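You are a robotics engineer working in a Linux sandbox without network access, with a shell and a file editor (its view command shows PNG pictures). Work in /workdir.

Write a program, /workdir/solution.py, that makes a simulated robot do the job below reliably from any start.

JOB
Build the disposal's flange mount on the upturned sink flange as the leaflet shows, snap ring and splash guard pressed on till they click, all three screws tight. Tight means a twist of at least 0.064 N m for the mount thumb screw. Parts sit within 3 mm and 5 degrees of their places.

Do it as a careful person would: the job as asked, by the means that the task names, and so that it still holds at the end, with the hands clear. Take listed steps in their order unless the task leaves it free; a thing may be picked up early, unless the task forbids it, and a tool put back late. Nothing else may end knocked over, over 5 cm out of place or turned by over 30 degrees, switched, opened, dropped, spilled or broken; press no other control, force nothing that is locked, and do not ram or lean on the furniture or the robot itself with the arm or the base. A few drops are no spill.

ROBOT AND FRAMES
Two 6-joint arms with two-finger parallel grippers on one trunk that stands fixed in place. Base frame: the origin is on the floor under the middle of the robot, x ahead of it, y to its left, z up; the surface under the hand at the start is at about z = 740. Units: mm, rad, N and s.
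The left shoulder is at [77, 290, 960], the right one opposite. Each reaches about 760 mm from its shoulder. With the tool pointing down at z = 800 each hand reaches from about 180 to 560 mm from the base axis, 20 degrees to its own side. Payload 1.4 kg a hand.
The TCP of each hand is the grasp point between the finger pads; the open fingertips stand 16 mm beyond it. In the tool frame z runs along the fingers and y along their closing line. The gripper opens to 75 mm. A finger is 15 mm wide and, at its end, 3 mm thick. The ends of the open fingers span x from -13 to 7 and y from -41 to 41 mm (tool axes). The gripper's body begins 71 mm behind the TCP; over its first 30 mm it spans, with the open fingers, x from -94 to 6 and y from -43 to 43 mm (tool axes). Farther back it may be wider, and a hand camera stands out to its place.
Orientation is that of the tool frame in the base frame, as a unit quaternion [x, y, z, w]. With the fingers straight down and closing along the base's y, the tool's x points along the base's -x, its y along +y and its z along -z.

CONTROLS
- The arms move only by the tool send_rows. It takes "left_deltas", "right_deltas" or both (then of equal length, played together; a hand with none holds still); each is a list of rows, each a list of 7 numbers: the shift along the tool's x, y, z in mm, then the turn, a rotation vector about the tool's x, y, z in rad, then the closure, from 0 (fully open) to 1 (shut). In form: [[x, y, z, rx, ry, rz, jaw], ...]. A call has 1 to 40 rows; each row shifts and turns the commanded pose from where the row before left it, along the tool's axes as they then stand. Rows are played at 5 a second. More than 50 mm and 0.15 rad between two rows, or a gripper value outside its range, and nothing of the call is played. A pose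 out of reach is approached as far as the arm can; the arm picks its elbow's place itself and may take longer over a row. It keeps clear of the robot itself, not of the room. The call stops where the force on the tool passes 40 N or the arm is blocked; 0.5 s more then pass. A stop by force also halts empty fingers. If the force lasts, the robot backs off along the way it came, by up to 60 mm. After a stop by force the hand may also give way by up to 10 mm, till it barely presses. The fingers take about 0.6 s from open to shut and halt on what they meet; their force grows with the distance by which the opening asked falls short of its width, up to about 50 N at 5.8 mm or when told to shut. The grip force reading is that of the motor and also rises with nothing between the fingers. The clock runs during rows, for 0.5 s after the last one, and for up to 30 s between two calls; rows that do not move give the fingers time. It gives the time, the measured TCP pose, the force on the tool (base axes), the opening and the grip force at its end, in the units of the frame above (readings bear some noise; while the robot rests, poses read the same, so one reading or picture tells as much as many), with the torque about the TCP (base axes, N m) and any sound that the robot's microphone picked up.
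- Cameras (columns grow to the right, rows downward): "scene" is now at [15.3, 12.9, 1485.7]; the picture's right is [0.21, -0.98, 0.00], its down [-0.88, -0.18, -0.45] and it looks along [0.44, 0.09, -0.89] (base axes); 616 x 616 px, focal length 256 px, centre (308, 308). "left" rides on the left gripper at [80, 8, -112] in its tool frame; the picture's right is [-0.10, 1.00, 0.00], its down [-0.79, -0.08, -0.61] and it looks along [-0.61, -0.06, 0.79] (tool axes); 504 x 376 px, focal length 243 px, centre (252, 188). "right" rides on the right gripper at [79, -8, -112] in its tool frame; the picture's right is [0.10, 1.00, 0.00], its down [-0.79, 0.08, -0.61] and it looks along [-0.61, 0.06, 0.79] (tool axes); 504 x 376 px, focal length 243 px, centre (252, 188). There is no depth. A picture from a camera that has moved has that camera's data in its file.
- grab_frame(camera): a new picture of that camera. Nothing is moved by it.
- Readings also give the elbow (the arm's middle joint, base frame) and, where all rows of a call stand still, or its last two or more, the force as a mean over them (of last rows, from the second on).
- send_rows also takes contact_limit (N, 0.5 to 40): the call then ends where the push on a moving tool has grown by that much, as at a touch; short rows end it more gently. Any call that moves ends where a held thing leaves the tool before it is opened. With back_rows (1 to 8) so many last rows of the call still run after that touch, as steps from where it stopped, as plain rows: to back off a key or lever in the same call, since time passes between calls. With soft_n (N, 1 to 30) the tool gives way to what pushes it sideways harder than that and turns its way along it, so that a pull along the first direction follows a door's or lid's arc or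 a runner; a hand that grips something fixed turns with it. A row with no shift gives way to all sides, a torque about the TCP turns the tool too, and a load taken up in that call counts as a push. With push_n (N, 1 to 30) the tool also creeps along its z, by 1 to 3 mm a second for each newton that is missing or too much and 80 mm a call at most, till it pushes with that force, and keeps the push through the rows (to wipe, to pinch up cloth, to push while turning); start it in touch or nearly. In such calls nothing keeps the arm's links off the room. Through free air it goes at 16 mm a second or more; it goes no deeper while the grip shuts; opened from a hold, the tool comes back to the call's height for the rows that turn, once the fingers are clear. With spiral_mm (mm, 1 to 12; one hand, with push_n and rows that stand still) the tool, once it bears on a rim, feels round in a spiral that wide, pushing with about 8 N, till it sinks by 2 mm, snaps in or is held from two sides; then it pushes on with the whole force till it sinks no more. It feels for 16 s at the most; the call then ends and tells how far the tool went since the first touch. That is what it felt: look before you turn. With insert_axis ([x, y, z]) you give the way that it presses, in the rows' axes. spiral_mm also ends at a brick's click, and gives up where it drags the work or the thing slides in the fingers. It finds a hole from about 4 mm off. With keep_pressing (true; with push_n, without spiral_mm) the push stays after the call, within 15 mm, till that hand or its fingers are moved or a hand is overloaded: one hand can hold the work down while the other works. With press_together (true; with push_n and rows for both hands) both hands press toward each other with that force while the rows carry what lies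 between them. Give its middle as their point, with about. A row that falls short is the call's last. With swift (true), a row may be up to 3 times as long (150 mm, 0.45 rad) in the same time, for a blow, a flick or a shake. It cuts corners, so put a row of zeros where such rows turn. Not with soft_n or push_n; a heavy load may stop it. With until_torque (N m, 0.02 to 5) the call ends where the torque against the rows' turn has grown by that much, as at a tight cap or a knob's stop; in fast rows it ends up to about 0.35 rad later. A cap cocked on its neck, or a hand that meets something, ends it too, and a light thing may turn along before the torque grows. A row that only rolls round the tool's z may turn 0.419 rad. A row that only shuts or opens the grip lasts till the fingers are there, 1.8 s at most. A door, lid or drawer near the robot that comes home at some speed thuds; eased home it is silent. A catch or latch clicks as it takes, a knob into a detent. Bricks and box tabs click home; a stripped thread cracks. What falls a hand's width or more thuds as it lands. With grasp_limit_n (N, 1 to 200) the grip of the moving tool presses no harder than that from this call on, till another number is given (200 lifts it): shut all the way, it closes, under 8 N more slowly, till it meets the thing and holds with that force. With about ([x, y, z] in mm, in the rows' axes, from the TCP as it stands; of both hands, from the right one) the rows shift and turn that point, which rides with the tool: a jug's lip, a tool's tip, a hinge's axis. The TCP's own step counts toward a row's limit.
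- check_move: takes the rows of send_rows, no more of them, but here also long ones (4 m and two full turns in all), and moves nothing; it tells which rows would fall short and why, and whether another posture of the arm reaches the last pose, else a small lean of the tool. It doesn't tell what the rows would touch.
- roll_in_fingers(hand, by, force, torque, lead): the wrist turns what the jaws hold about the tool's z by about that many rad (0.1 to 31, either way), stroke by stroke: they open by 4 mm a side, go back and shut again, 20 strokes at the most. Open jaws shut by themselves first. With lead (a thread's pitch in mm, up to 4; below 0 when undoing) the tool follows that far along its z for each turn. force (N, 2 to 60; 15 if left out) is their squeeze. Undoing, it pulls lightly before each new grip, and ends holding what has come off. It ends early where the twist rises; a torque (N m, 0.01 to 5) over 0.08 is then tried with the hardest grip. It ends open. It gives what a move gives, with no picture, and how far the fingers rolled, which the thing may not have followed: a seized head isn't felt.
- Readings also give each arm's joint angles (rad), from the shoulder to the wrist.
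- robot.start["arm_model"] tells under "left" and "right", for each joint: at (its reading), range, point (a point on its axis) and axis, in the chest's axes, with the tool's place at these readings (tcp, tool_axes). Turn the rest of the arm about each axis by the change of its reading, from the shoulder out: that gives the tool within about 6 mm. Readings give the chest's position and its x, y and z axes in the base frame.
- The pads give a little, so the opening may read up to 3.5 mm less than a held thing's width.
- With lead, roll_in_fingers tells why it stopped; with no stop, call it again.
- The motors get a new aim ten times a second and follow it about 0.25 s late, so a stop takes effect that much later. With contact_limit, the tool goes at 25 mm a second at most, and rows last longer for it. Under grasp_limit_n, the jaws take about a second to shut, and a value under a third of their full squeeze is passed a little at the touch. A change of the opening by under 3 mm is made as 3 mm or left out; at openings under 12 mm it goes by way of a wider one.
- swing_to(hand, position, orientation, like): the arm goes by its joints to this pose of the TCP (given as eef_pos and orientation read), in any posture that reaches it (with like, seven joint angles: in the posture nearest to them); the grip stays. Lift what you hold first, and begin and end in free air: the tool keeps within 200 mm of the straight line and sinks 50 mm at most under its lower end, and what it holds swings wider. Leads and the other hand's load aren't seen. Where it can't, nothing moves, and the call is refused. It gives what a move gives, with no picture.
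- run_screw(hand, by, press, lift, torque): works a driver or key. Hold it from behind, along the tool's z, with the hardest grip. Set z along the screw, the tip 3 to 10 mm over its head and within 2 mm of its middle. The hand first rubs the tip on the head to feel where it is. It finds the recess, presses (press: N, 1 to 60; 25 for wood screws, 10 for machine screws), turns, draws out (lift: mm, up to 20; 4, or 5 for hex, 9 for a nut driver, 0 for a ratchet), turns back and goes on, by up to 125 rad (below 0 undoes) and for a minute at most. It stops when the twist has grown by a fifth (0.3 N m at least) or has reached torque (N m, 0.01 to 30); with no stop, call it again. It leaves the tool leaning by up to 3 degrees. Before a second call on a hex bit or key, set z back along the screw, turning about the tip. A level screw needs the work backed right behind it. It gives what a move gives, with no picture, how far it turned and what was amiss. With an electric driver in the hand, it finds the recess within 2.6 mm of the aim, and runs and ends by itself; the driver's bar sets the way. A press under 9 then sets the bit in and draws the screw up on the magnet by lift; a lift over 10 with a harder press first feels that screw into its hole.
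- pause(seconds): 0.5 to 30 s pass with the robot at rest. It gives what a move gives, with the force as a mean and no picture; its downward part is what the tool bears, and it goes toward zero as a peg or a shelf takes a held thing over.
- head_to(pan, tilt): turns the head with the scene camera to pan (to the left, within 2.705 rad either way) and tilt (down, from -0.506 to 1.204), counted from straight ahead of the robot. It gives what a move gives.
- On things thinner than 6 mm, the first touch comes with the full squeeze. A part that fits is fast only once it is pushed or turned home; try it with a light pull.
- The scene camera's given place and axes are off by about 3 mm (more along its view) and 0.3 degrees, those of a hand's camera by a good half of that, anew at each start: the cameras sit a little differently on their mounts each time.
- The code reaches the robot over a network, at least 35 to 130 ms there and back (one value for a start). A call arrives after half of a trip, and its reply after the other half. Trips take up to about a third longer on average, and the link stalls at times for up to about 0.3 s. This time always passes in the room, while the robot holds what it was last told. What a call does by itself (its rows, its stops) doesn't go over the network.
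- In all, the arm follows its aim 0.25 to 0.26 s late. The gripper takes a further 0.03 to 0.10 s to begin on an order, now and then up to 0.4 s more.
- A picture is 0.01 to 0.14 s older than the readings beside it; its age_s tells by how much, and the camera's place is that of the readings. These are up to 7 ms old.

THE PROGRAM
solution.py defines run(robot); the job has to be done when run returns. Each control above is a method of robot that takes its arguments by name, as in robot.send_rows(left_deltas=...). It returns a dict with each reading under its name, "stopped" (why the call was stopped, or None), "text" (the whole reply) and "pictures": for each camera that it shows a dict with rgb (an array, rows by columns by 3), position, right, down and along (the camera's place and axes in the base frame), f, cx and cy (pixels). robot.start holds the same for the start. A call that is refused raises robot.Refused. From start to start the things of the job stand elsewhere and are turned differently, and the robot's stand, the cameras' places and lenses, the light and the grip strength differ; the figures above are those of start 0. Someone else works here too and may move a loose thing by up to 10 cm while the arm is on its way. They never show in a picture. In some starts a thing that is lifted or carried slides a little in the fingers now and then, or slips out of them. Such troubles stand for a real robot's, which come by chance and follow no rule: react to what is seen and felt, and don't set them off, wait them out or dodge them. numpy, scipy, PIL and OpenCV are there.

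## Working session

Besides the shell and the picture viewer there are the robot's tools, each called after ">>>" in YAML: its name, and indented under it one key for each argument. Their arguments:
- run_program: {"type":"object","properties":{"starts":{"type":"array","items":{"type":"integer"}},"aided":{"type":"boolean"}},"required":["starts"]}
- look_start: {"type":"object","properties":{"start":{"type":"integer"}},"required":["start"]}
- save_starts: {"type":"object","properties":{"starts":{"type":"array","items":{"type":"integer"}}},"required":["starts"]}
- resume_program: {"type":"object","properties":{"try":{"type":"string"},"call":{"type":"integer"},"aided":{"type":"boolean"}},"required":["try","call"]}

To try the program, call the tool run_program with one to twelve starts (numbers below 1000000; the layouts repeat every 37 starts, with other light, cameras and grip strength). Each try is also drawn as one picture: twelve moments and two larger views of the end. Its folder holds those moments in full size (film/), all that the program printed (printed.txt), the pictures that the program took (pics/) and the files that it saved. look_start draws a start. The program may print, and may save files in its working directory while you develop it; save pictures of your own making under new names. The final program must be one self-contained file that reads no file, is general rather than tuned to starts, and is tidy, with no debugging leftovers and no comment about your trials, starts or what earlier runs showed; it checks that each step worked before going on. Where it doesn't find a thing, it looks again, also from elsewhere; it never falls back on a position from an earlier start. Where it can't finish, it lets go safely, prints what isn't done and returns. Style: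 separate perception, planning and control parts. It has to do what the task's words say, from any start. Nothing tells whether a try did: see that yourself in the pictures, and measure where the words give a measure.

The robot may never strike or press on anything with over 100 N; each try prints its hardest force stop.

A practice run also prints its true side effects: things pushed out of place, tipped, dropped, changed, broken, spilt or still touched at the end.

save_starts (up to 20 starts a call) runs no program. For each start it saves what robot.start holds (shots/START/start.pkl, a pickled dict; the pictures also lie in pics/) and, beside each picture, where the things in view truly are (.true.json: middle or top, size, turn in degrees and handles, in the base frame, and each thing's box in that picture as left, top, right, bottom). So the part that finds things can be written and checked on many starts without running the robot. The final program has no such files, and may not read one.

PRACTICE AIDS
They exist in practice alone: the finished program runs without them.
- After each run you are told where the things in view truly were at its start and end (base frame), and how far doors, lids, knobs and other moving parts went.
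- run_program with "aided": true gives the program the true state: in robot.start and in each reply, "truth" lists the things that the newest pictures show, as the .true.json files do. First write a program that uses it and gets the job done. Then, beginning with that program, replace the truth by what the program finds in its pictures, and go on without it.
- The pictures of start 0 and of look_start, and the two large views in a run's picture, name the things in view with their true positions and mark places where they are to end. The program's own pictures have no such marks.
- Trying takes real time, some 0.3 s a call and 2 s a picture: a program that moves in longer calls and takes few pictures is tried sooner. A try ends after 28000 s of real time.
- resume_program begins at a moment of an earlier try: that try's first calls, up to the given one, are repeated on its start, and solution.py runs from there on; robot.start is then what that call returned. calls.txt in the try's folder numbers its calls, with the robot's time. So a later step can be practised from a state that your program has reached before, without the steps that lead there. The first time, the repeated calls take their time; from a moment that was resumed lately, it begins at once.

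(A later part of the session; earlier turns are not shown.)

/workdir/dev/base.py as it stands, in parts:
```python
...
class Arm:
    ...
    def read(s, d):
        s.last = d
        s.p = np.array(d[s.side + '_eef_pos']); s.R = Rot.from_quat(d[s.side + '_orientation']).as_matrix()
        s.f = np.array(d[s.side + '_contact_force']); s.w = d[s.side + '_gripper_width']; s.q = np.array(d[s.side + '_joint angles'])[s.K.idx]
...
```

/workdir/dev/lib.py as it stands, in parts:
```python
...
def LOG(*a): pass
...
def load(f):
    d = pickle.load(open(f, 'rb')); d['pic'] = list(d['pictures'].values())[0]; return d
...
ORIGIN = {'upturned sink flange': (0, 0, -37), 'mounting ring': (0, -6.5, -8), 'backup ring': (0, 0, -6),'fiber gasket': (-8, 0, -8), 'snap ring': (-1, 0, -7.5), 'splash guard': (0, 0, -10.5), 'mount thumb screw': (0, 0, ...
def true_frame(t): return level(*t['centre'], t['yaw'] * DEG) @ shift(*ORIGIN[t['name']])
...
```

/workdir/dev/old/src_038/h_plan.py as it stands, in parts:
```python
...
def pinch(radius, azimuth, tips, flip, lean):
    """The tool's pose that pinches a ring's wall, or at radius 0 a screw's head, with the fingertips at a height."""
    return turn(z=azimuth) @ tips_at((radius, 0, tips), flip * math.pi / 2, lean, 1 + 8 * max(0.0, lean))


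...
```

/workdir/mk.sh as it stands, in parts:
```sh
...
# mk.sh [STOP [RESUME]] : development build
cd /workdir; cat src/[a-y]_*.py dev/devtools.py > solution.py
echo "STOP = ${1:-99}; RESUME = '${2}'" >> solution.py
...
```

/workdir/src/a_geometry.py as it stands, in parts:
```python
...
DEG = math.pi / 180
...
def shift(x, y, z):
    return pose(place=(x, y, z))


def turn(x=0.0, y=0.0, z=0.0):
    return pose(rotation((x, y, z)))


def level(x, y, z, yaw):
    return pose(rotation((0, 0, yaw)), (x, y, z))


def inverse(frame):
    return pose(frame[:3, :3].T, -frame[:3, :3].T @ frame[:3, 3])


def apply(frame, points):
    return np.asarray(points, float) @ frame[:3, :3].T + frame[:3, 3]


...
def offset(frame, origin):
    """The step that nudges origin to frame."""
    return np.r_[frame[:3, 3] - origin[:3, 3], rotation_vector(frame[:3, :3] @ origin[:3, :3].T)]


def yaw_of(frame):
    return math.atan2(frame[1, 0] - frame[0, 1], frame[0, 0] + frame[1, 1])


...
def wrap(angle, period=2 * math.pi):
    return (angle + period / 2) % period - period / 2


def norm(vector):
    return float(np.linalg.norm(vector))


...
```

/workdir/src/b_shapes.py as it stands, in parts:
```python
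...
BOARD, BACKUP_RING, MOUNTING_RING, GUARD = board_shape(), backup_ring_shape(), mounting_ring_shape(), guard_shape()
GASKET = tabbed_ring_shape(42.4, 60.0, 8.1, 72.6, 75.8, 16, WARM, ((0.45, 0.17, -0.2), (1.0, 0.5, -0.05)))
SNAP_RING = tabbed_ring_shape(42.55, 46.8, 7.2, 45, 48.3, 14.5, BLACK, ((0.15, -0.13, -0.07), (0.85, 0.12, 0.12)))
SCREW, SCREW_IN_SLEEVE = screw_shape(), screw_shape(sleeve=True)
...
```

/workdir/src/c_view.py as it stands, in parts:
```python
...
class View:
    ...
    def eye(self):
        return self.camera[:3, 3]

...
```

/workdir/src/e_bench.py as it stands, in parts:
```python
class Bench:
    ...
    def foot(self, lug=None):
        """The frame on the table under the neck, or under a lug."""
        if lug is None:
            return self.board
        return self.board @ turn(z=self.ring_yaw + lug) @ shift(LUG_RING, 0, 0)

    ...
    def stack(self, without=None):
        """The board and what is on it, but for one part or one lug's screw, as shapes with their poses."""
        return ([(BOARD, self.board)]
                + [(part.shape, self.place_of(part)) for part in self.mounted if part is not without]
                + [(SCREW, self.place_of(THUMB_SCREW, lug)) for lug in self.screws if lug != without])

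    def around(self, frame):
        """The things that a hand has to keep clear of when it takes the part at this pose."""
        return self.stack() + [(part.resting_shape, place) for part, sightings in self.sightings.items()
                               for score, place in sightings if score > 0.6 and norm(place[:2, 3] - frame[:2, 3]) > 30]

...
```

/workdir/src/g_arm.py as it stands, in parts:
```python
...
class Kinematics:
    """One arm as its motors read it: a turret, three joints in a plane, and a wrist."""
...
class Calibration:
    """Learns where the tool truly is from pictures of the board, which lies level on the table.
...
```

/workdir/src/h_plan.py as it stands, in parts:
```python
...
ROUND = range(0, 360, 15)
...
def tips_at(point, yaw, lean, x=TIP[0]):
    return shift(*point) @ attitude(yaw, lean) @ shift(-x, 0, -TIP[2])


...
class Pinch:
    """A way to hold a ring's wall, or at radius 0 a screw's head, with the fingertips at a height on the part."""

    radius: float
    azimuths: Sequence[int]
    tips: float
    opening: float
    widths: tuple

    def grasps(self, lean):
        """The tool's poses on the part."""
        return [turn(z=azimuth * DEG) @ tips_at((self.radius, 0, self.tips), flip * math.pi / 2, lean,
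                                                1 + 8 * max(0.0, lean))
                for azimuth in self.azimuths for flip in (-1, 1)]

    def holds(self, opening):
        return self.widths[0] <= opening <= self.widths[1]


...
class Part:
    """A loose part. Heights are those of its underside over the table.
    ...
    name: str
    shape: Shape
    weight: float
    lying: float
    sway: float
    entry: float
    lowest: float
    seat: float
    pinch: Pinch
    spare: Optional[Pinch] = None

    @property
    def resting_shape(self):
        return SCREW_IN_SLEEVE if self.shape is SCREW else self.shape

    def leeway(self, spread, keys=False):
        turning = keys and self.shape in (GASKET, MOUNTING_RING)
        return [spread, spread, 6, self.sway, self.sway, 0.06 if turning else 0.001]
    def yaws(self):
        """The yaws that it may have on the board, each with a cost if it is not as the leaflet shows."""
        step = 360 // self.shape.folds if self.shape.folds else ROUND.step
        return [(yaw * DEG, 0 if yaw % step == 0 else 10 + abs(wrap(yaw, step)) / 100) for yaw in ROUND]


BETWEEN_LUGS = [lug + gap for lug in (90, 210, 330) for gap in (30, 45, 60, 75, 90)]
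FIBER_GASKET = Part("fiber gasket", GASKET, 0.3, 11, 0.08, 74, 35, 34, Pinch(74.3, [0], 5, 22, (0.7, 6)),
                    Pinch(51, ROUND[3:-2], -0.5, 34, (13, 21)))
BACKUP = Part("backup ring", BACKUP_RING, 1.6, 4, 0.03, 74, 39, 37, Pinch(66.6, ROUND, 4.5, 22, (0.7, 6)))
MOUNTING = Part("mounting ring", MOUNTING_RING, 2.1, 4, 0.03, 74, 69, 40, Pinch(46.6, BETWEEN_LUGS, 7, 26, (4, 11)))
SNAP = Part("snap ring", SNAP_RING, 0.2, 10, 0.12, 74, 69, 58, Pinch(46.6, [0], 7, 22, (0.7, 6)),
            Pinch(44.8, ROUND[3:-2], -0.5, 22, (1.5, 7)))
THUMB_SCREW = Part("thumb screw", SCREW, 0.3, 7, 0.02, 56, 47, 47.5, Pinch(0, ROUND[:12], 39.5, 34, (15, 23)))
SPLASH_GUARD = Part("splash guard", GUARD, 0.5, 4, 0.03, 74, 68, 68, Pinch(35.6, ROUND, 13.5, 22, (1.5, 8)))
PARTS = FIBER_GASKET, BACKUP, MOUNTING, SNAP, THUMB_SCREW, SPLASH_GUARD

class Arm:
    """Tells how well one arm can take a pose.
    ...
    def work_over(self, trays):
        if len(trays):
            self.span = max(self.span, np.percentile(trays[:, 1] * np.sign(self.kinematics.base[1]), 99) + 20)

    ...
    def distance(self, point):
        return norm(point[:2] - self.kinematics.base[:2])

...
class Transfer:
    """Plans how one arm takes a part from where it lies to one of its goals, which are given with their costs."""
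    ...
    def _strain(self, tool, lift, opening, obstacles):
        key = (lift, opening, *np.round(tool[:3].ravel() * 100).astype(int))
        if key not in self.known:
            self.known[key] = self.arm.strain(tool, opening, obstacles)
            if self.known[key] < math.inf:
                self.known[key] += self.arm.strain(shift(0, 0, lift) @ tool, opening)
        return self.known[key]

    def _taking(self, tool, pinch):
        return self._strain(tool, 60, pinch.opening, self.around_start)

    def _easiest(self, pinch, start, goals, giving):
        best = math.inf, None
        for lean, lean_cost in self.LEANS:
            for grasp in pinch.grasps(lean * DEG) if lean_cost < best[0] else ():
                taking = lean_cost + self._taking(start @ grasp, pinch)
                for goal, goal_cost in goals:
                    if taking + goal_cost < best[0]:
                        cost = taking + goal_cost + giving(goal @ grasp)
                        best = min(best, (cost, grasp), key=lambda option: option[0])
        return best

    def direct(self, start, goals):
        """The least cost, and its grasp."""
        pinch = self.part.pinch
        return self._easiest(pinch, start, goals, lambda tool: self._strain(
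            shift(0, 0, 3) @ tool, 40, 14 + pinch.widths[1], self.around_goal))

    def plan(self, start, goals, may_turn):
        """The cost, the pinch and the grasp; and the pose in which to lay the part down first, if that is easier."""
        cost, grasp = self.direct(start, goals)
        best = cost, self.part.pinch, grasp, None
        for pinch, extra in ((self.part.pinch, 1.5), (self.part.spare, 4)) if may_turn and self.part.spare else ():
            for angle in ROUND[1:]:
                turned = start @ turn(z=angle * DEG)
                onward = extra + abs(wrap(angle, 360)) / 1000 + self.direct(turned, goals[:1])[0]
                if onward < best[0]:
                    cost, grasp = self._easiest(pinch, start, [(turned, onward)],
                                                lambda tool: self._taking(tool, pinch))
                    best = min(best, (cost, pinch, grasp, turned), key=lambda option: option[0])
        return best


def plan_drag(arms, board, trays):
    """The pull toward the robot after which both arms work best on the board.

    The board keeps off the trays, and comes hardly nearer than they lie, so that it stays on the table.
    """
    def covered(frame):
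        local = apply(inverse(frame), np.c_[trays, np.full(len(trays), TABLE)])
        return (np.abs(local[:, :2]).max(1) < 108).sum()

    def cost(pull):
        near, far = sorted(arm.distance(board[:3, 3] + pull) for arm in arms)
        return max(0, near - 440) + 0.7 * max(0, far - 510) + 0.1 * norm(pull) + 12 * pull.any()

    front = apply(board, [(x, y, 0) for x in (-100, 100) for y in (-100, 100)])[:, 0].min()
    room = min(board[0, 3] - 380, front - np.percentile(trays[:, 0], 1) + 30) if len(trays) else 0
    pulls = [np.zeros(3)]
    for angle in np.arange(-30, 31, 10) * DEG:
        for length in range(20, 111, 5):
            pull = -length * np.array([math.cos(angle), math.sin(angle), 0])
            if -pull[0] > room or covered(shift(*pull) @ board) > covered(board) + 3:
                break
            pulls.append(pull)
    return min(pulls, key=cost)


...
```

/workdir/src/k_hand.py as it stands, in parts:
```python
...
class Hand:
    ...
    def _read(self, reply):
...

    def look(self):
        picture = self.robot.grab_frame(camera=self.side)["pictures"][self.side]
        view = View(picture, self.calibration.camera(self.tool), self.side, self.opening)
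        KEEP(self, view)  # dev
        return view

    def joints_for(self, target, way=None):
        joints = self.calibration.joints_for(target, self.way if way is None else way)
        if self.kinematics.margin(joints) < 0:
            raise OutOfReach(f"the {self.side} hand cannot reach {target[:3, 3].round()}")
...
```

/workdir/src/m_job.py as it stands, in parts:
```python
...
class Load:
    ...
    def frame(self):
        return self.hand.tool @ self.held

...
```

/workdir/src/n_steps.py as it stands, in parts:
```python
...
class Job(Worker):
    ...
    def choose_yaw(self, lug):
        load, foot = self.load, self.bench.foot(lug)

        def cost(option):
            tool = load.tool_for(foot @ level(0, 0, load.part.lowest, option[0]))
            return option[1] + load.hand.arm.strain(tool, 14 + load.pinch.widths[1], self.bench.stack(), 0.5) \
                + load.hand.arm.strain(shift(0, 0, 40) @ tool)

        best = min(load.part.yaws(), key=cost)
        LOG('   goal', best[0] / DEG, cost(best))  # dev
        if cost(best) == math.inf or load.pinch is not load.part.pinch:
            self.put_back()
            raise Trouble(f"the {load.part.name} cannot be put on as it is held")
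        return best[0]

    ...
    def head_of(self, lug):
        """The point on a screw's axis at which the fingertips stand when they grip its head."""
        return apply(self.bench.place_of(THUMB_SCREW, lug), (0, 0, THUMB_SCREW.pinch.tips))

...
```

```bash
cd /workdir; awk '$1>=50 && $1<=112' runs/044_start1/out.txt | grep -v settle | cut -c1-220; echo; awk '$1>=225 && $1<=300' runs/044_start31/out.txt | grep -v settle | cut -c1-220
```

```text
  50       board sup 0.95 merit 0.92 [490.9 78.8 740.1 | yaw -18.8 tilt -0.2,-0.2] TRUE (487 87 740 y-18 t0)
  52    neck 4.2
  63    pulled [-29.86  10.65   0.34]
  67       board sup 0.96 merit 0.95 [465.4 89.7 740.5 | yaw -18.5 tilt -0.1,-0.1] TRUE (461 98 740 y-18 t0)
  71       found fiber gasket sup 0.83 merit 0.83 [432.2 433.2 752.2 | yaw 0.0 tilt 0.1,1.2] TRUE (425 441 752 y65 t1)
  71       profile 64 peak 0.67 rival 0.00
  71    plan left 10.7 [74.3 0.4 21.2 | yaw -90.0 tilt -0.0,9.9] turned False
  75       refit fiber gasket sup 0.85 first 0.85 share 1.00 [432.3 435.0 751.8 | yaw 64.0 tilt -0.2,0.6] TRUE (425 441 752 y65 t1)
  77       refit fiber gasket sup 0.80 first 0.80 share 0.92 [432.4 434.4 751.3 | yaw 63.9 tilt -0.2,0.7] TRUE (425 441 752 y65 t1)
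  84       refit fiber gasket sup 0.75 first 0.75 share 0.87 [432.3 435.2 750.8 | yaw 63.6 tilt -0.2,0.9] TRUE (425 441 752 y65 t1)
  84    before grip miss [-0.93 -1.19 -2.23]
  91       refit fiber gasket sup 0.77 first 0.77 share 0.87 [432.3 435.4 751.0 | yaw 63.6 tilt -0.2,0.9] TRUE (425 441 752 y65 t1)
  91    before grip miss [-1.19  0.03 -1.46]
  92    gripped 2.0
  95       held fiber gasket open 2.0 sup 0.80 slid [ 0.29  0.29 -1.74 -0.54 -0.09 -0.42] 
  95    goal 59.99999999999999 10.6
  99       held fiber gasket open 2.0 sup 0.77 slid [ 0.02  0.05 -1.28 -0.3  -0.36 -0.18] TRUE (1 -3 106 y60 t0)
  99       board sup 0.93 merit 0.77 [464.5 88.8 739.8 | yaw -18.5 tilt -0.1,-0.2] TRUE (461 98 740 y-18 t0)
 104       held fiber gasket open 2.0 sup 0.75 slid [ 0.22  0.12 -1.08 -0.47  0.27 -0.28] TRUE (-0 -2 78 y60 t1)
 104       track sup 0.91 share 0.46 key 0.93 [465.3 89.5 740.2 | yaw -18.3 tilt -0.3,-0.1] TRUE (461 98 740 y-18 t0)
 104    over [-0.8 0.1 77.8 | yaw 0.0 tilt -0.2,-1.0] f [-0.4 -0.2  0.3]
 106       held fiber gasket open 2.0 sup 0.75 slid [ 0.14 -0.29 -1.42  0.16  0.21 -0.15] TRUE (-0 -3 74 y60 t1)
 106       track sup 0.91 share 0.46 key 0.95 [464.7 88.7 739.8 | yaw -18.3 tilt -0.3,0.1] TRUE (461 98 740 y-18 t0)
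 106    over [-2.2 -0.6 74.1 | yaw -0.6 tilt 0.5,-0.1] f [ 1.9 -0.4  3.2]

 225       board sup 0.96 merit 0.95 [430.7 58.0 741.5 | yaw 98.4 tilt -0.0,-0.1] TRUE (432 65 740 y99 t0)
 225       lugs sup 0.78 key 0.75 rival 0.23 n 1 [0.6 0.4 40.1 | yaw -119.7 tilt 0.0,0.0] TRUE (1 0 40 y-120 t0)
 225       mounted mounting ring sup 0.79 share 0.53 [0.5 0.5 40.6 | yaw -119.7 tilt 0.2,0.3] TRUE (1 0 40 y-120 t0)
 225 CHECKPOINT put on the snap ring t=306
 225    pull [0. 0. 0.]
 228       found snap ring sup 0.88 merit 0.88 [268.3 -147.4 753.5 | yaw -0.0 tilt -11.3,6.2] TRUE (270 -140 750 y171 t13)
 228       profile 35 peak 0.01 rival 0.00
 230       found snap ring sup 0.90 merit 0.90 [270.1 -147.3 752.5 | yaw 0.0 tilt -10.9,6.1] TRUE (270 -140 750 y171 t13)
 230       profile 171 peak 0.84 rival 0.01
 230    plan right 12.72797942762498 [-29.0 -34.3 15.1 | yaw -45.0 tilt 7.0,-7.0] turned [270.1 -147.3 752.5 | yaw 51.0 tilt -10.9,6.1]
 234       refit snap ring sup 0.89 first 0.89 share 0.83 [268.0 -144.7 751.0 | yaw 171.0 tilt -10.9,6.1] TRUE (270 -140 750 y171 t13)
 236       refit snap ring sup 0.87 first 0.87 share 0.83 [268.0 -144.6 750.5 | yaw 171.0 tilt -11.2,6.3] TRUE (270 -140 750 y171 t13)
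 243       refit snap ring sup 0.84 first 0.84 share 0.81 [267.6 -145.2 750.6 | yaw 171.0 tilt -11.2,6.4] TRUE (270 -140 750 y171 t13)
 243    before grip miss [0.34 0.46 1.31]
 244    gripped 3.6
 247       held snap ring open 3.6 sup 0.78 slid [-2.58  0.29  0.41 -1.87 -0.42  2.75] 
 251       held snap ring open 3.6 sup 0.83 slid [-1.97 -0.65 -1.34 -0.93  0.08  2.23] 
 261       found snap ring sup 0.88 merit 0.88 [266.9 -147.6 753.6 | yaw -0.0 tilt -11.7,5.7] TRUE (268 -141 750 y51 t13)
 261       profile 50 peak 0.33 rival 0.00
 261    plan right 5.367637785024949 [46.6 3.0 23.4 | yaw -90.0 tilt -0.0,26.0] turned False
 265       refit snap ring sup 0.78 first 0.78 share 0.77 [266.6 -145.2 751.0 | yaw 50.0 tilt -11.5,5.2] TRUE (268 -141 750 y51 t13)
 266    [t=362 send_rows {}] ["right hand out of reach, approached as far as the arm can: row 1 (row 1: the arm would meet the robot's body; short by 15.0 mm and 0.017 rad)"]
 267 TROUBLE the right hand fell short move
 274       board sup 0.92 merit 0.92 [431.6 59.0 739.9 | yaw 99.0 tilt -0.0,0.1] TRUE (432 65 740 y99 t0)
 274    pull [0. 0. 0.]
 279       found snap ring sup 0.87 merit 0.87 [267.2 -147.9 753.4 | yaw -0.0 tilt -11.8,5.7] TRUE (268 -141 750 y51 t13)
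 279       profile 50 peak 0.35 rival 0.00
 279    plan right 11.913671035121181 [46.6 -1.0 23.0 | yaw -90.0 tilt -0.0,0.0] turned False
 283       refit snap ring sup 0.89 first 0.89 share 1.00 [268.1 -146.7 752.4 | yaw 50.0 tilt -11.8,5.6] TRUE (268 -141 750 y51 t13)
 285       refit snap ring sup 0.87 first 0.87 share 0.91 [268.0 -146.9 751.1 | yaw 50.0 tilt -11.9,6.2] TRUE (268 -141 750 y51 t13)
 290       refit snap ring sup 0.82 first 0.82 share 0.84 [267.9 -146.2 751.0 | yaw 50.1 tilt -11.7,6.4] TRUE (268 -141 750 y51 t13)
 290    before grip miss [-0.91  0.43 -0.58]
 291    gripped 2.9
 294       held snap ring open 2.9 sup 0.91 slid [-0.23  0.71 -0.81  0.08  0.22 -0.  ] 
 294    goal 135.0 11.955285907298943
 298       held snap ring open 2.9 sup 0.82 slid [-0.22  0.7  -0.97 -0.27  0.18  0.03] TRUE (1 -2 104 y135 t1)
 298       board sup 0.93 merit 0.81 [429.6 59.2 740.3 | yaw 98.5 tilt -0.1,-0.2] TRUE (432 65 740 y99 t0)
```

```bash
cd /workdir; cat dev/vm.py | head -40; python3 dev/vm.py 3 f 044_start1 71 75 84 && cp m.png m2.png; python3 dev/vm.py 3 f 044_start31 228 230 236
```

```text
"""vm.py cols mode(f=full, c=crop, r=raw full, z=raw crop) RUN sel... [RUN sel...]; sel = n | a:b | tag"""
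exec(open('/workdir/dev/lib.py').read())
cols, mode = int(sys.argv[1]), sys.argv[2]; ims, labels = [], []
for a in sys.argv[3:]:
    if '_start' in a:
        run = a; S = shown(run); ns = sorted(int(f[-8:-4]) for f in glob.glob(rundir(run) + '/p[0-9]*.pkl')); continue
    if ':' in a: lo, hi = map(int, a.split(':')); sel = [n for n in ns if lo <= n <= hi]
    elif a.isdigit(): sel = [max(n for n in ns if n <= int(a))]
    else: sel = sorted({n for n, tag, _ in S if a in tag})
    for n in sel:
        d = kept(run, n); mine = [(t, i) for m, t, i in S if m == n]; items = {}
        for t, i in mine:
            for k, (s, T) in enumerate(i): items[(id(s), *(np.round(T[:2, 3] / 30) if s in (SCREW, SCREW_IN_SLEEVE) else ()))] = (s, T)
        W = min(1000, 2000 // cols)
        im = overlay(d['view'], d['rgb'], list(items.values()), 3 if mode in 'cz' else 2, mode in 'cz', W, dot=0 if mode in 'rz' else 14) if mode != 'r' else cv2.resize(d['rgb'], None, fx=W / 504, fy=W / 504, interpolation=cv2.INTER_CUBIC)
        if mode == 'z':
            import itertools as _i
            px = np.vstack([np.zeros((0, 2))] + [d['view'].expect(s, T)[1] for s, T in items.values() if s is not BOARD or len(items) == 1]); im = d['rgb']
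            if len(px): a_ = np.maximum(px.min(0) - 20, 0).astype(int); b_ = (px.max(0) + 20).astype(int); im = im[a_[1]:b_[1], a_[0]:b_[0]]
            k = W / max(im.shape[:2]); im = cv2.resize(im, None, fx=k, fy=k, interpolation=cv2.INTER_CUBIC)
        if mode in 'fr': im = im[:int(im.shape[0] * .8)]
        ims.append(im); labels.append('%s %d %s' % (run.split('_')[-1], n, mine[-1][0] if mine else ''))
sheet(ims, cols, labels=labels)
```

View /workdir/m2.png

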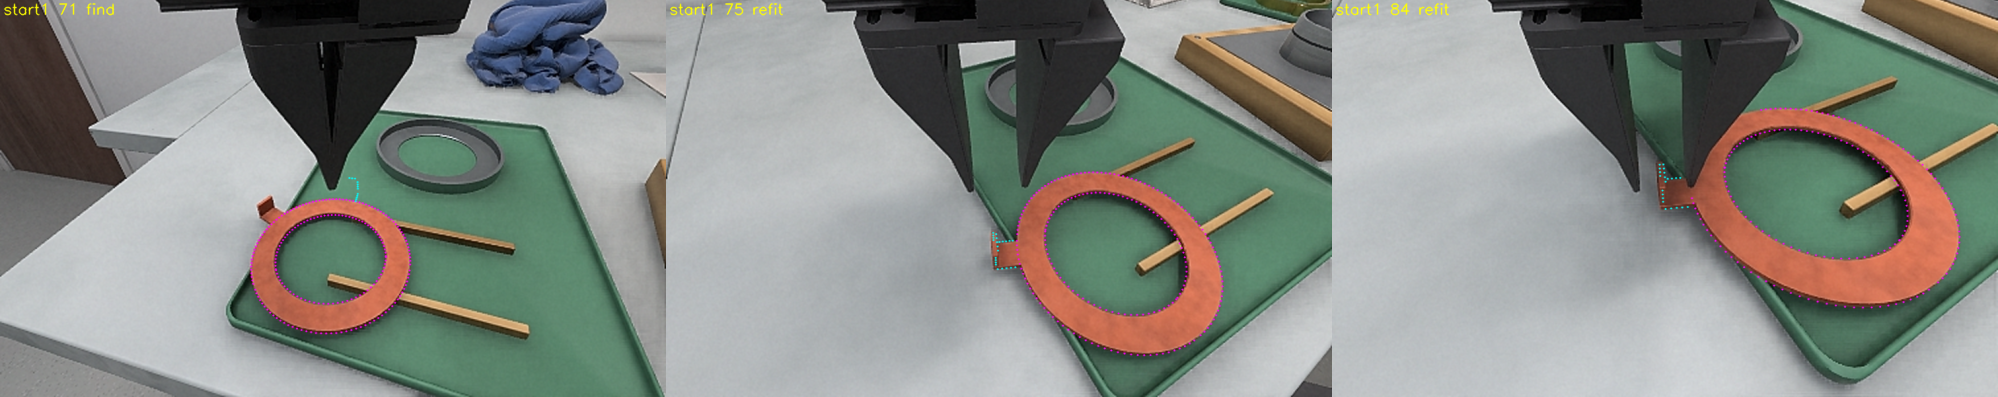

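View /workdir/m.png

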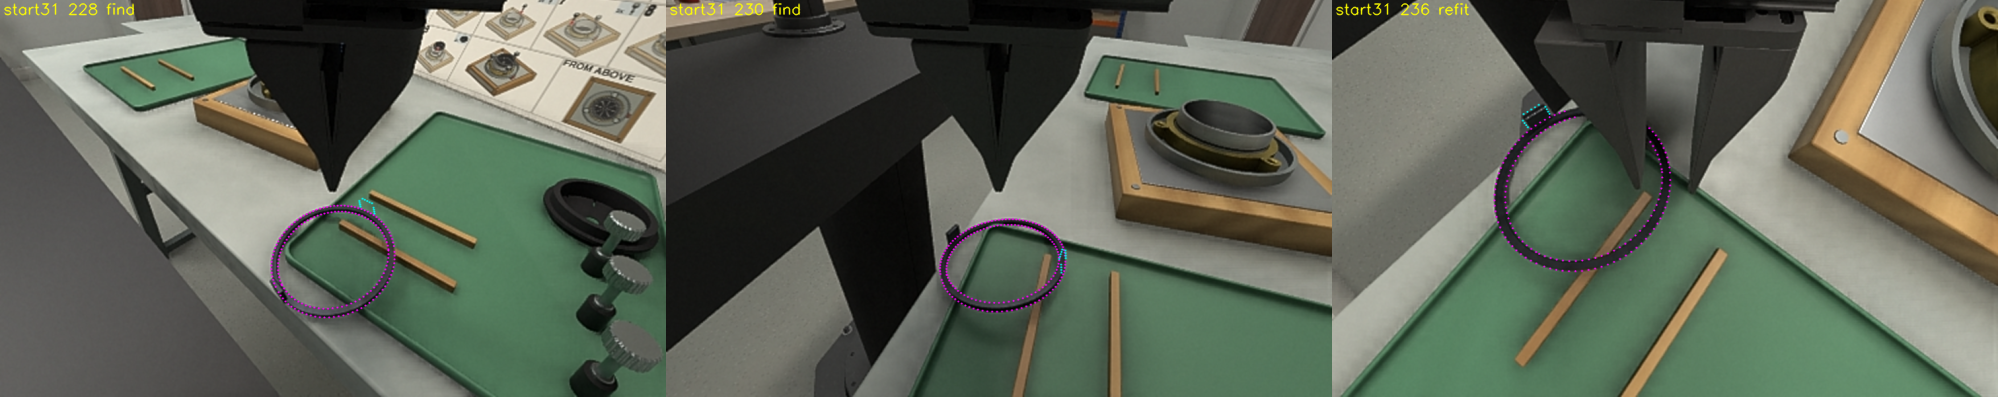

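View /workdir/start0/pics/000_scene.png

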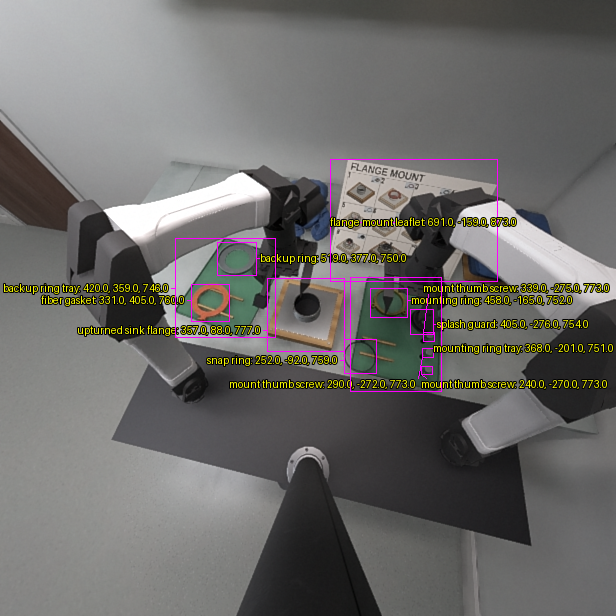

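```bash
cd /workdir; ls runs/044_start1/ck*; cat >> dev/lib.py <<'E'
def restore(path):
    named = {k: v for k, v in globals().items() if isinstance(v, (Shape, Part))} | {k + a: getattr(v, a) for k, v in globals().items() if isinstance(v, Part) for a in ('pinch', 'spare') if getattr(v, a)}
    class U(pickle.Unpickler):
        def persistent_load(self, k): return None if k == 'robot' else (named | globals())[k.split()[-1]]
    return U(open(path, 'rb')).load()[1]
E
cat > dev/t.py <<'E'
exec(open('/workdir/dev/lib.py').read())
job=restore(sorted(glob.glob('runs/044_start1/ck*'))[3]); b=job.bench; b.board=level(465.4,89.7,740.5,-18.5*DEG)
part=FIBER_GASKET; frame=level(432.2,433.2,752.2,64*DEG); arm=job.hands[0].arm; print(arm.span)
goals=[(b.foot()@level(0,0,part.lowest,y),c) for y,c in part.yaws()]
T=Transfer(arm,part,b.around(frame),b.stack())
for lean in (0,10,20,-10,27,35):
    print(lean,[round(T._strain(shift(0,0,3)@goals[0][0]@g,40,20,b.stack()),1) for g in part.pinch.grasps(lean*DEG)])
for a in range(0,360,15):
    f=frame@turn(z=a*DEG); print(a,np.round([T.direct(f,goals[:1])[0]]+[T._taking(f@g,part.pinch) for l in (0,20) for g in part.pinch.grasps(l*DEG)],1))
print(np.round([T._taking(frame@g,part.spare) for g in part.spare.grasps(0)],1))
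E
python3 dev/t.py
```

```text
runs/044_start1/ck0000.pkl
runs/044_start1/ck0022.pkl
runs/044_start1/ck0044.pkl
runs/044_start1/ck0123.pkl
runs/044_start1/ck0162.pkl
runs/044_start1/ck0205.pkl
runs/044_start1/ck0299.pkl
runs/044_start1/ck0328.pkl
runs/044_start1/ck0364.pkl
runs/044_start1/ck0453.pkl
runs/044_start1/ck0525.pkl
runs/044_start1/ck0618.pkl
runs/044_start1/ck0695.pkl
runs/044_start1/ck0785.pkl
runs/044_start1/ck0816.pkl
runs/044_start1/ck0863.pkl
497.8728488485033
0 [inf, np.float64(inf)]
10 [inf, inf]
20 [np.float64(inf), inf]
-10 [inf, np.float64(inf)]
27 [np.float64(inf), inf]
35 [np.float64(inf), inf]
0 [inf 0.1 inf 1.3 inf]
15 [inf 0.  inf 1.5 inf]
30 [inf 1.7 inf 1.1 inf]
45 [inf 2.7 inf 0.  inf]
60 [inf 2.9 inf 0.  inf]
75 [inf 2.4 inf 0.  inf]
90 [inf 1.1 inf 0.  inf]
105 [inf  0. inf  0. inf]
120 [inf 0.  0.8 0.  2. ]
135 [inf  0.  0.  0.  0.]
150 [inf 0.4 0.  1.6 0. ]
165 [inf inf  0. inf  0.]
180 [inf inf  0. inf  0.]
195 [inf inf  0. inf  0.]
210 [inf inf  0. inf  0.]
225 [inf inf  0. inf  0.]
240 [inf inf  0. inf  0.]
255 [inf inf  0. inf  0.]
270 [inf inf 0.1 inf 0. ]
285 [inf 1.7 0.1 inf 0. ]
300 [inf 0.4 0.1 1.3 0. ]
315 [inf 0.  0.3 0.1 0.1]
330 [inf 0.1 2.  0.  0.9]
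345 [inf 0.1 4.2 0.4 inf]
[0.  inf 0.4 inf 0.4 inf 0.  inf 0.  inf 0.  0.7 0.  0.  0.3 0.  inf 0.  inf 0.  inf 0.  inf 0.  inf 0.  inf 0.  inf 0.  inf 0.  1.9 0.  0.4 0.  0.  0. ]
```

```bash
cd /workdir; python3 - <<'E'
import re
def sub(f,a,b,n=1):
    s=open(f).read(); assert s.count(a)>=1,(f,a); assert n==0 or s.count(a)==n,(f,a,s.count(a)); open(f,'w').write(s.replace(a,b))
f='src/h_plan.py'
sub(f,'''    """A way to hold a ring's wall, or at radius 0 a screw's head, with the fingertips at a height on the part."""

    radius: float
    azimuths: Sequence[int]
    tips: float
    opening: float
    widths: tuple
''','''    """A way to hold a ring's wall or tab, or at radius 0 a screw's head, with the fingertips at a height on the part.

    The jaws close along the radius, or edgewise, across it.
    """

    radius: float
    azimuths: Sequence[int]
    tips: float
    opening: float
    widths: tuple
    edgewise: bool = False
''')
sub(f,'''        return [turn(z=azimuth * DEG) @ tips_at((self.radius, 0, self.tips), flip * math.pi / 2, lean,
                                                1 + 8 * max(0.0, lean))
                for azimuth in self.azimuths for flip in (-1, 1)]
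''','''        return [turn(z=azimuth * DEG) @ tips_at((self.radius, 0, self.tips), yaw * DEG, lean, 1 + 8 * max(0.0, lean))
                for azimuth in self.azimuths for yaw in ((0, 180) if self.edgewise else (-90, 90))]
''')
sub(f,'''    pinch: Pinch
    spare:''','''    pinches: Sequence[Pinch]
    spare:''')
sub(f,'''FIBER_GASKET = Part("fiber gasket", GASKET, 0.3, 11, 0.08, 74, 35, 34, Pinch(74.3, [0], 5, 22, (0.7, 6)),
                    Pinch(51, ROUND[3:-2], -0.5, 34, (13, 21)))
BACKUP = Part("backup ring", BACKUP_RING, 1.6, 4, 0.03, 74, 39, 37, Pinch(66.6, ROUND, 4.5, 22, (0.7, 6)))
MOUNTING = Part("mounting ring", MOUNTING_RING, 2.1, 4, 0.03, 74, 69, 40, Pinch(46.6, BETWEEN_LUGS, 7, 26, (4, 11)))
SNAP = Part("snap ring", SNAP_RING, 0.2, 10, 0.12, 74, 69, 58, Pinch(46.6, [0], 7, 22, (0.7, 6)),
            Pinch(44.8, ROUND[3:-2], -0.5, 22, (1.5, 7)))
THUMB_SCREW = Part("thumb screw", SCREW, 0.3, 7, 0.02, 56, 47, 47.5, Pinch(0, ROUND[:12], 39.5, 34, (15, 23)))
SPLASH_GUARD = Part("splash guard", GUARD, 0.5, 4, 0.03, 74, 68, 68, Pinch(35.6, ROUND, 13.5, 22, (1.5, 8)))
''','''BY_HEAD = Pinch(0, ROUND[:12], 39.5, 34, (15, 23))
FIBER_GASKET = Part("fiber gasket", GASKET, 0.3, 11, 0.08, 74, 35, 34,
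                    [Pinch(74.3, [0], 5, 22, (0.7, 6)), Pinch(74.3, [0], 4, 32, (12, 20), edgewise=True)],
                    Pinch(51, ROUND[3:-2], -0.5, 34, (13, 21)))
BACKUP = Part("backup ring", BACKUP_RING, 1.6, 4, 0.03, 74, 39, 37, [Pinch(66.6, ROUND, 4.5, 22, (0.7, 6))])
MOUNTING = Part("mounting ring", MOUNTING_RING, 2.1, 4, 0.03, 74, 69, 40, [Pinch(46.6, BETWEEN_LUGS, 7, 26, (4, 11))])
SNAP = Part("snap ring", SNAP_RING, 0.2, 10, 0.12, 74, 69, 58,
            [Pinch(46.6, [0], 7, 22, (0.7, 6)), Pinch(46.6, [0], 6, 30, (10, 18), edgewise=True)],
            Pinch(44.8, ROUND[3:-2], -0.5, 22, (1.5, 7)))
THUMB_SCREW = Part("thumb screw", SCREW, 0.3, 7, 0.02, 56, 47, 47.5, [BY_HEAD])
SPLASH_GUARD = Part("splash guard", GUARD, 0.5, 4, 0.03, 74, 68, 68, [Pinch(35.6, ROUND, 13.5, 22, (1.5, 8))])
''')
s=open(f).read(); a=s.index('    def _taking(self, tool, pinch):'); b=s.index('def plan_drag')
s=s[:a]+'''    def _taking(self, tool, pinch):
        return self._strain(tool, 60, pinch.opening, self.around_start)

    def _giving(self, tool, pinch):
        return self._strain(shift(0, 0, 3) @ tool, 40, 14 + pinch.widths[1], self.around_goal)

    def _easiest(self, pinches, start, goals, letting_go):
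        """The least cost, with its pinch and grasp."""
        best = math.inf, None, None
        for (lean, lean_cost), pinch in itertools.product(self.LEANS, pinches):
            effort = lean_cost + pinch.edgewise + 2.5 * (pinch is self.part.spare)
            for grasp in pinch.grasps(lean * DEG) if effort < best[0] else ():
                taking = effort + self._taking(start @ grasp, pinch)
                for goal, goal_cost in goals:
                    if taking + goal_cost < best[0]:
                        cost = taking + goal_cost + letting_go(goal @ grasp, pinch)
                        best = min(best, (cost, pinch, grasp), key=lambda option: option[0])
        return best

    def plan(self, start, goals, may_turn):
        """The cost, the pinch and the grasp; and the pose in which to lay the part down first, if that is easier."""
        part = self.part
        best = *self._easiest(part.pinches, start, goals, self._giving), None
        for angle in ROUND[1:] if may_turn and part.spare else ():
            turned = start @ turn(z=angle * DEG)
            onward = 2 + abs(wrap(angle, 360)) / 1000 + self._easiest(part.pinches, turned, goals[:1], self._giving)[0]
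            if onward < best[0]:
                first = self._easiest([*part.pinches, part.spare], start, [(turned, onward)], self._taking)
                best = min(best, (*first, turned), key=lambda option: option[0])
        return best


'''+s[b:]
open(f,'w').write(s)
for f in ('src/h_plan.py','src/n_steps.py'): sub(f,'THUMB_SCREW.pinch','BY_HEAD',0)
sub('src/n_steps.py','load.pinch is not load.part.pinch','load.pinch is load.part.spare')
sub('src/k_hand.py','''    def look(self):
''','''    def look(self):
        """A picture, taken once the arm has stopped swaying."""
        for _ in range(6):
            before = self.reading
            self._read(self.robot.pause(seconds=0.5))
            if norm(offset(self.reading, before)[:3]) < 0.5:
                break
            LOG('      sway', offset(self.reading, before)[:3])  # dev
''')
for f in ('dev/devtools.py','dev/lib.py'):
    s=open(f).read()
    s=s.replace("{k + a: getattr(v, a) for k, v in globals().items() if isinstance(v, Part) for a in ('pinch', 'spare') if getattr(v, a)}","{k + str(i): p for k, v in globals().items() if isinstance(v, Part) for i, p in enumerate([*v.pinches, v.spare]) if p}")
    open(f,'w').write(s)
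E
grep -n "\.pinch\b" src/*.py | grep -v "load.pinch\|self.pinch"; cat > dev/t8.py <<'E'
exec(open('/workdir/dev/lib.py').read())
import json
ORIGIN['backup ring tray']=(0,0,0); ORIGIN['mounting ring tray']=(0,0,0)
rng=np.random.default_rng(int(sys.argv[1]))
for s in (range(int(sys.argv[1])%2,37,2) if len(sys.argv)==2 else map(int,sys.argv[2:])):
    t0=time.time(); d=pickle.load(open(f'shots/{s}/start.pkl','rb')); th={}
    for c in ('scene','left','right'):
        for t in json.load(open(f'shots/{s}/pics/000_{c}.true.json'))['things']: th[(t['name'],*t['centre'])]=t
    th=list(th.values()); T=lambda n:[true_frame(t) for t in th if t['name']==n]
    arms=[]
    for side in ('left','right'):
        k=Kinematics(d['arm_model'][side],np.array(d['chest position'])); arms.append(Arm(k,Calibration(k,np.eye(4))))
        if int(sys.argv[1])>1: arms[-1].calibration.values+=rng.normal(size=20)*Calibration.SPREAD*0.8; arms[-1].clearance+=4
    board=T('upturned sink flange')[0]
    trays=np.vstack([apply(f,[(x,y,0) for x in range(-125,126,5) for y in range(-165,166,5)])[:,:2] for n in ('backup ring tray','mounting ring tray') for f in T(n)])
    for a in arms: a.work_over(trays)
    pull=plan_drag(arms,board,trays); board=shift(*pull)@board
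    o='%2d pull %4d,%3d dL %d dR %d'%(s,*pull[:2],arms[0].distance(board[:3,3]),arms[1].distance(board[:3,3])); around=[(BOARD,board)]
    def lean_of(g): return -round(math.asin(g[2,0])/DEG)
    for part,n in zip(PARTS,('fiber gasket','backup ring','mounting ring','snap ring','mount thumb screw','splash guard')):
        arm=arms[0 if part in (FIBER_GASKET,BACKUP) else 1]
        if part is THUMB_SCREW: continue
        c,p,g,turned=Transfer(arm,part,[(BOARD,board)],around).plan(T(n)[0],[(board@level(0,0,part.lowest,y),c) for y,c in part.yaws()],True)
        if g is None: o+=' | %s NONE'%n[:3]; continue
        o+=' | %-26s'%('%s %4.1f l%d'%(n[:3],c,lean_of(g))+(' t%d'%(yaw_of(inverse(T(n)[0])@turned)/DEG) if turned is not None else '')+(' SPARE' if p is part.spare else '')+(' EDGE' if p.edgewise else '')) if part.spare else ' | %s %4.1f l%-3d'%(n[:3],c,lean_of(g))
        around.append((part.shape,board@shift(0,0,part.seat)))
    print(o,'t%.0f'%(time.time()-t0),flush=True)
E
(python3 dev/t8.py 0 > dev/o0.txt &  python3 dev/t8.py 1 > dev/o1.txt; wait); sort -n dev/o0.txt dev/o1.txt
```

```text
 0 pull    0,  0 dL 364 dR 488 | fib  0.0 l0                | bac  0.1 l0   | mou  0.2 l0   | sna  4.6 l10 t44           | spl  0.1 l10  t3
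 1 pull  -32,-11 dL 453 dR 544 | fib  1.5 l20 EDGE          | bac  0.1 l0   | mou  0.8 l20  | sna  4.2 l0 t-135          | spl  0.5 l20  t3
 2 pull  -37,-13 dL 413 dR 508 | fib  0.1 l10               | bac  0.1 l0   | mou  0.4 l10  | sna  2.3 l10 EDGE          | spl  0.4 l10  t2
 3 pull    0,  0 dL 402 dR 445 | fib  2.0 l0 t-45           | bac  0.1 l0   | mou  0.2 l0   | sna  1.1 l0 EDGE           | spl  0.0 l0   t2
 4 pull    0,  0 dL 338 dR 481 | fib  0.8 l-10              | bac  0.1 l0   | mou  0.2 l0   | sna  1.3 l20               | spl  0.1 l10  t3
 5 pull  -70,-25 dL 500 dR 437 | fib  2.2 l27 EDGE          | bac  0.1 l0   | mou  0.2 l0   | sna  1.0 l0 EDGE           | spl  0.0 l0   t2
 6 pull  -43,-24 dL 428 dR 508 | fib  0.1 l10               | bac  0.1 l0   | mou  0.4 l10  | sna  1.3 l10 EDGE          | spl  0.4 l10  t3
 7 pull    0,  0 dL 410 dR 450 | fib  2.2 l10 EDGE          | bac  0.1 l0   | mou  0.2 l0   | sna  1.6 l0 EDGE           | spl  0.0 l0   t2
 8 pull  -82,-47 dL 426 dR 507 | fib  7.0 l35               | bac  0.1 l0   | mou  0.4 l10  | sna  1.6 l27               | spl  0.4 l10  t3
 9 pull    0,  0 dL 420 dR 527 | fib  2.0 l0                | bac  0.1 l0   | mou  0.7 l0   | sna  2.7 l0 EDGE           | spl  0.5 l20  t3
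10 pull  -90,  0 dL 446 dR 552 | fib  0.1 l10               | bac  0.5 l20  | mou  0.8 l20  | sna  1.6 l20 EDGE          | spl  0.5 l20  t2
11 pull    0,  0 dL 445 dR 491 | fib  0.0 l0                | bac  0.1 l0   | mou  0.3 l0   | sna  1.2 l10 EDGE          | spl  0.1 l10  t2
12 pull  -47, 27 dL 438 dR 497 | fib  0.1 l10               | bac  0.1 l0   | mou  0.3 l0   | sna  0.5 l10               | spl  0.2 l10  t3
13 pull  -73, 42 dL 452 dR 543 | fib  0.1 l10               | bac  0.1 l10  | mou  0.7 l20  | sna  1.7 l20 EDGE          | spl  0.5 l20  t2
14 pull  -60,  0 dL 438 dR 509 | fib  0.1 l10               | bac  0.1 l0   | mou  0.4 l10  | sna  2.7 l0 t-120          | spl  0.4 l10  t3
15 pull    0,  0 dL 421 dR 530 | fib  1.5 l0                | bac  0.1 l0   | mou  0.7 l20  | sna  3.1 l27 EDGE          | spl  0.5 l20  t2
16 pull    0,  0 dL 427 dR 393 | fib  1.4 l0 EDGE           | bac  0.1 l0   | mou  0.2 l0   | sna  0.3 l0                | spl  0.0 l0   t3
17 pull  -34, 19 dL 437 dR 466 | fib  3.1 l-10 t-150        | bac  0.1 l0   | mou  0.2 l0   | sna  1.3 l0 EDGE           | spl  0.0 l0   t3
18 pull    0,  0 dL 363 dR 497 | fib  4.6 l0 t90 SPARE      | bac  0.1 l0   | mou  0.3 l10  | sna  0.5 l10               | spl  0.2 l10  t4
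19 pull  -51,-18 dL 505 dR 437 | fib  0.1 l10               | bac  0.1 l0   | mou  0.2 l0   | sna  1.5 l10 EDGE          | spl  0.0 l0   t1
20 pull    0,  0 dL 396 dR 497 | fib  1.1 l10 EDGE          | bac  0.1 l0   | mou  0.3 l0   | sna  2.0 l20 EDGE          | spl  0.2 l10  t3
21 pull    0,  0 dL 441 dR 478 | fib  0.0 l0                | bac  0.1 l0   | mou  0.2 l0   | sna  0.5 l10               | spl  0.1 l10  t1
22 pull  -25,-14 dL 429 dR 509 | fib  1.1 l10 EDGE          | bac  0.1 l0   | mou  0.4 l0   | sna  2.0 l20               | spl  0.4 l10  t3
23 pull    0,  0 dL 418 dR 529 | fib  1.1 l10 EDGE          | bac  0.1 l0   | mou  0.7 l20  | sna  1.2 l10               | spl  0.5 l20  t2
24 pull    0,  0 dL 439 dR 546 | fib  0.1 l10               | bac  0.1 l0   | mou  0.7 l20  | sna  0.9 l20               | spl  0.5 l20  t3
25 pull    0,  0 dL 398 dR 521 | fib  0.0 l0                | bac  0.1 l0   | mou  0.5 l0   | sna  2.7 l27 EDGE          | spl  0.5 l20  t2
26 pull    0,  0 dL 384 dR 520 | fib  0.0 l0                | bac  0.1 l0   | mou  0.6 l10  | sna  0.7 l10               | spl  0.5 l20  t2
27 pull    0,  0 dL 410 dR 526 | fib  0.1 l10               | bac  0.1 l0   | mou  0.7 l10  | sna  0.9 l20               | spl  0.5 l20  t2
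28 pull  -51,-29 dL 423 dR 509 | fib  0.1 l10               | bac  0.1 l0   | mou  0.4 l10  | sna  1.5 l10               | spl  0.4 l10  t1
29 pull    0,  0 dL 340 dR 456 | fib  0.8 l-10              | bac  0.1 l0   | mou  0.2 l0   | sna  2.5 l-10              | spl  0.0 l0   t1
30 pull    0,  0 dL 379 dR 504 | fib  0.0 l0                | bac  0.1 l0   | mou  0.4 l0   | sna  0.9 l20               | spl  0.3 l10  t1
31 pull  -47,-27 dL 429 dR 509 | fib  0.0 l0                | bac  0.1 l0   | mou  0.4 l0   | sna  6.3 l0 t-120 SPARE    | spl  0.4 l10  t2
32 pull  -38, 22 dL 437 dR 504 | fib  1.1 l10 EDGE          | bac  0.1 l0   | mou  0.4 l10  | sna  0.5 l10               | spl  0.3 l10  t2
33 pull    0,  0 dL 388 dR 488 | fib  0.0 l0                | bac  0.1 l0   | mou  0.3 l0   | sna  3.4 l-10 t165         | spl  0.1 l10  t2
34 pull  -38, 22 dL 435 dR 500 | fib  1.5 l10 EDGE          | bac  0.1 l0   | mou  0.3 l10  | sna  0.5 l10               | spl  0.3 l10  t1
35 pull    0,  0 dL 381 dR 487 | fib  1.5 l20 EDGE          | bac  0.1 l0   | mou  0.2 l0   | sna  0.5 l10               | spl  0.1 l10  t1
36 pull    0,  0 dL 419 dR 464 | fib  0.0 l0                | bac  0.1 l0   | mou  0.2 l0   | sna  2.9 l0                | spl  0.0 l0   t2
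```

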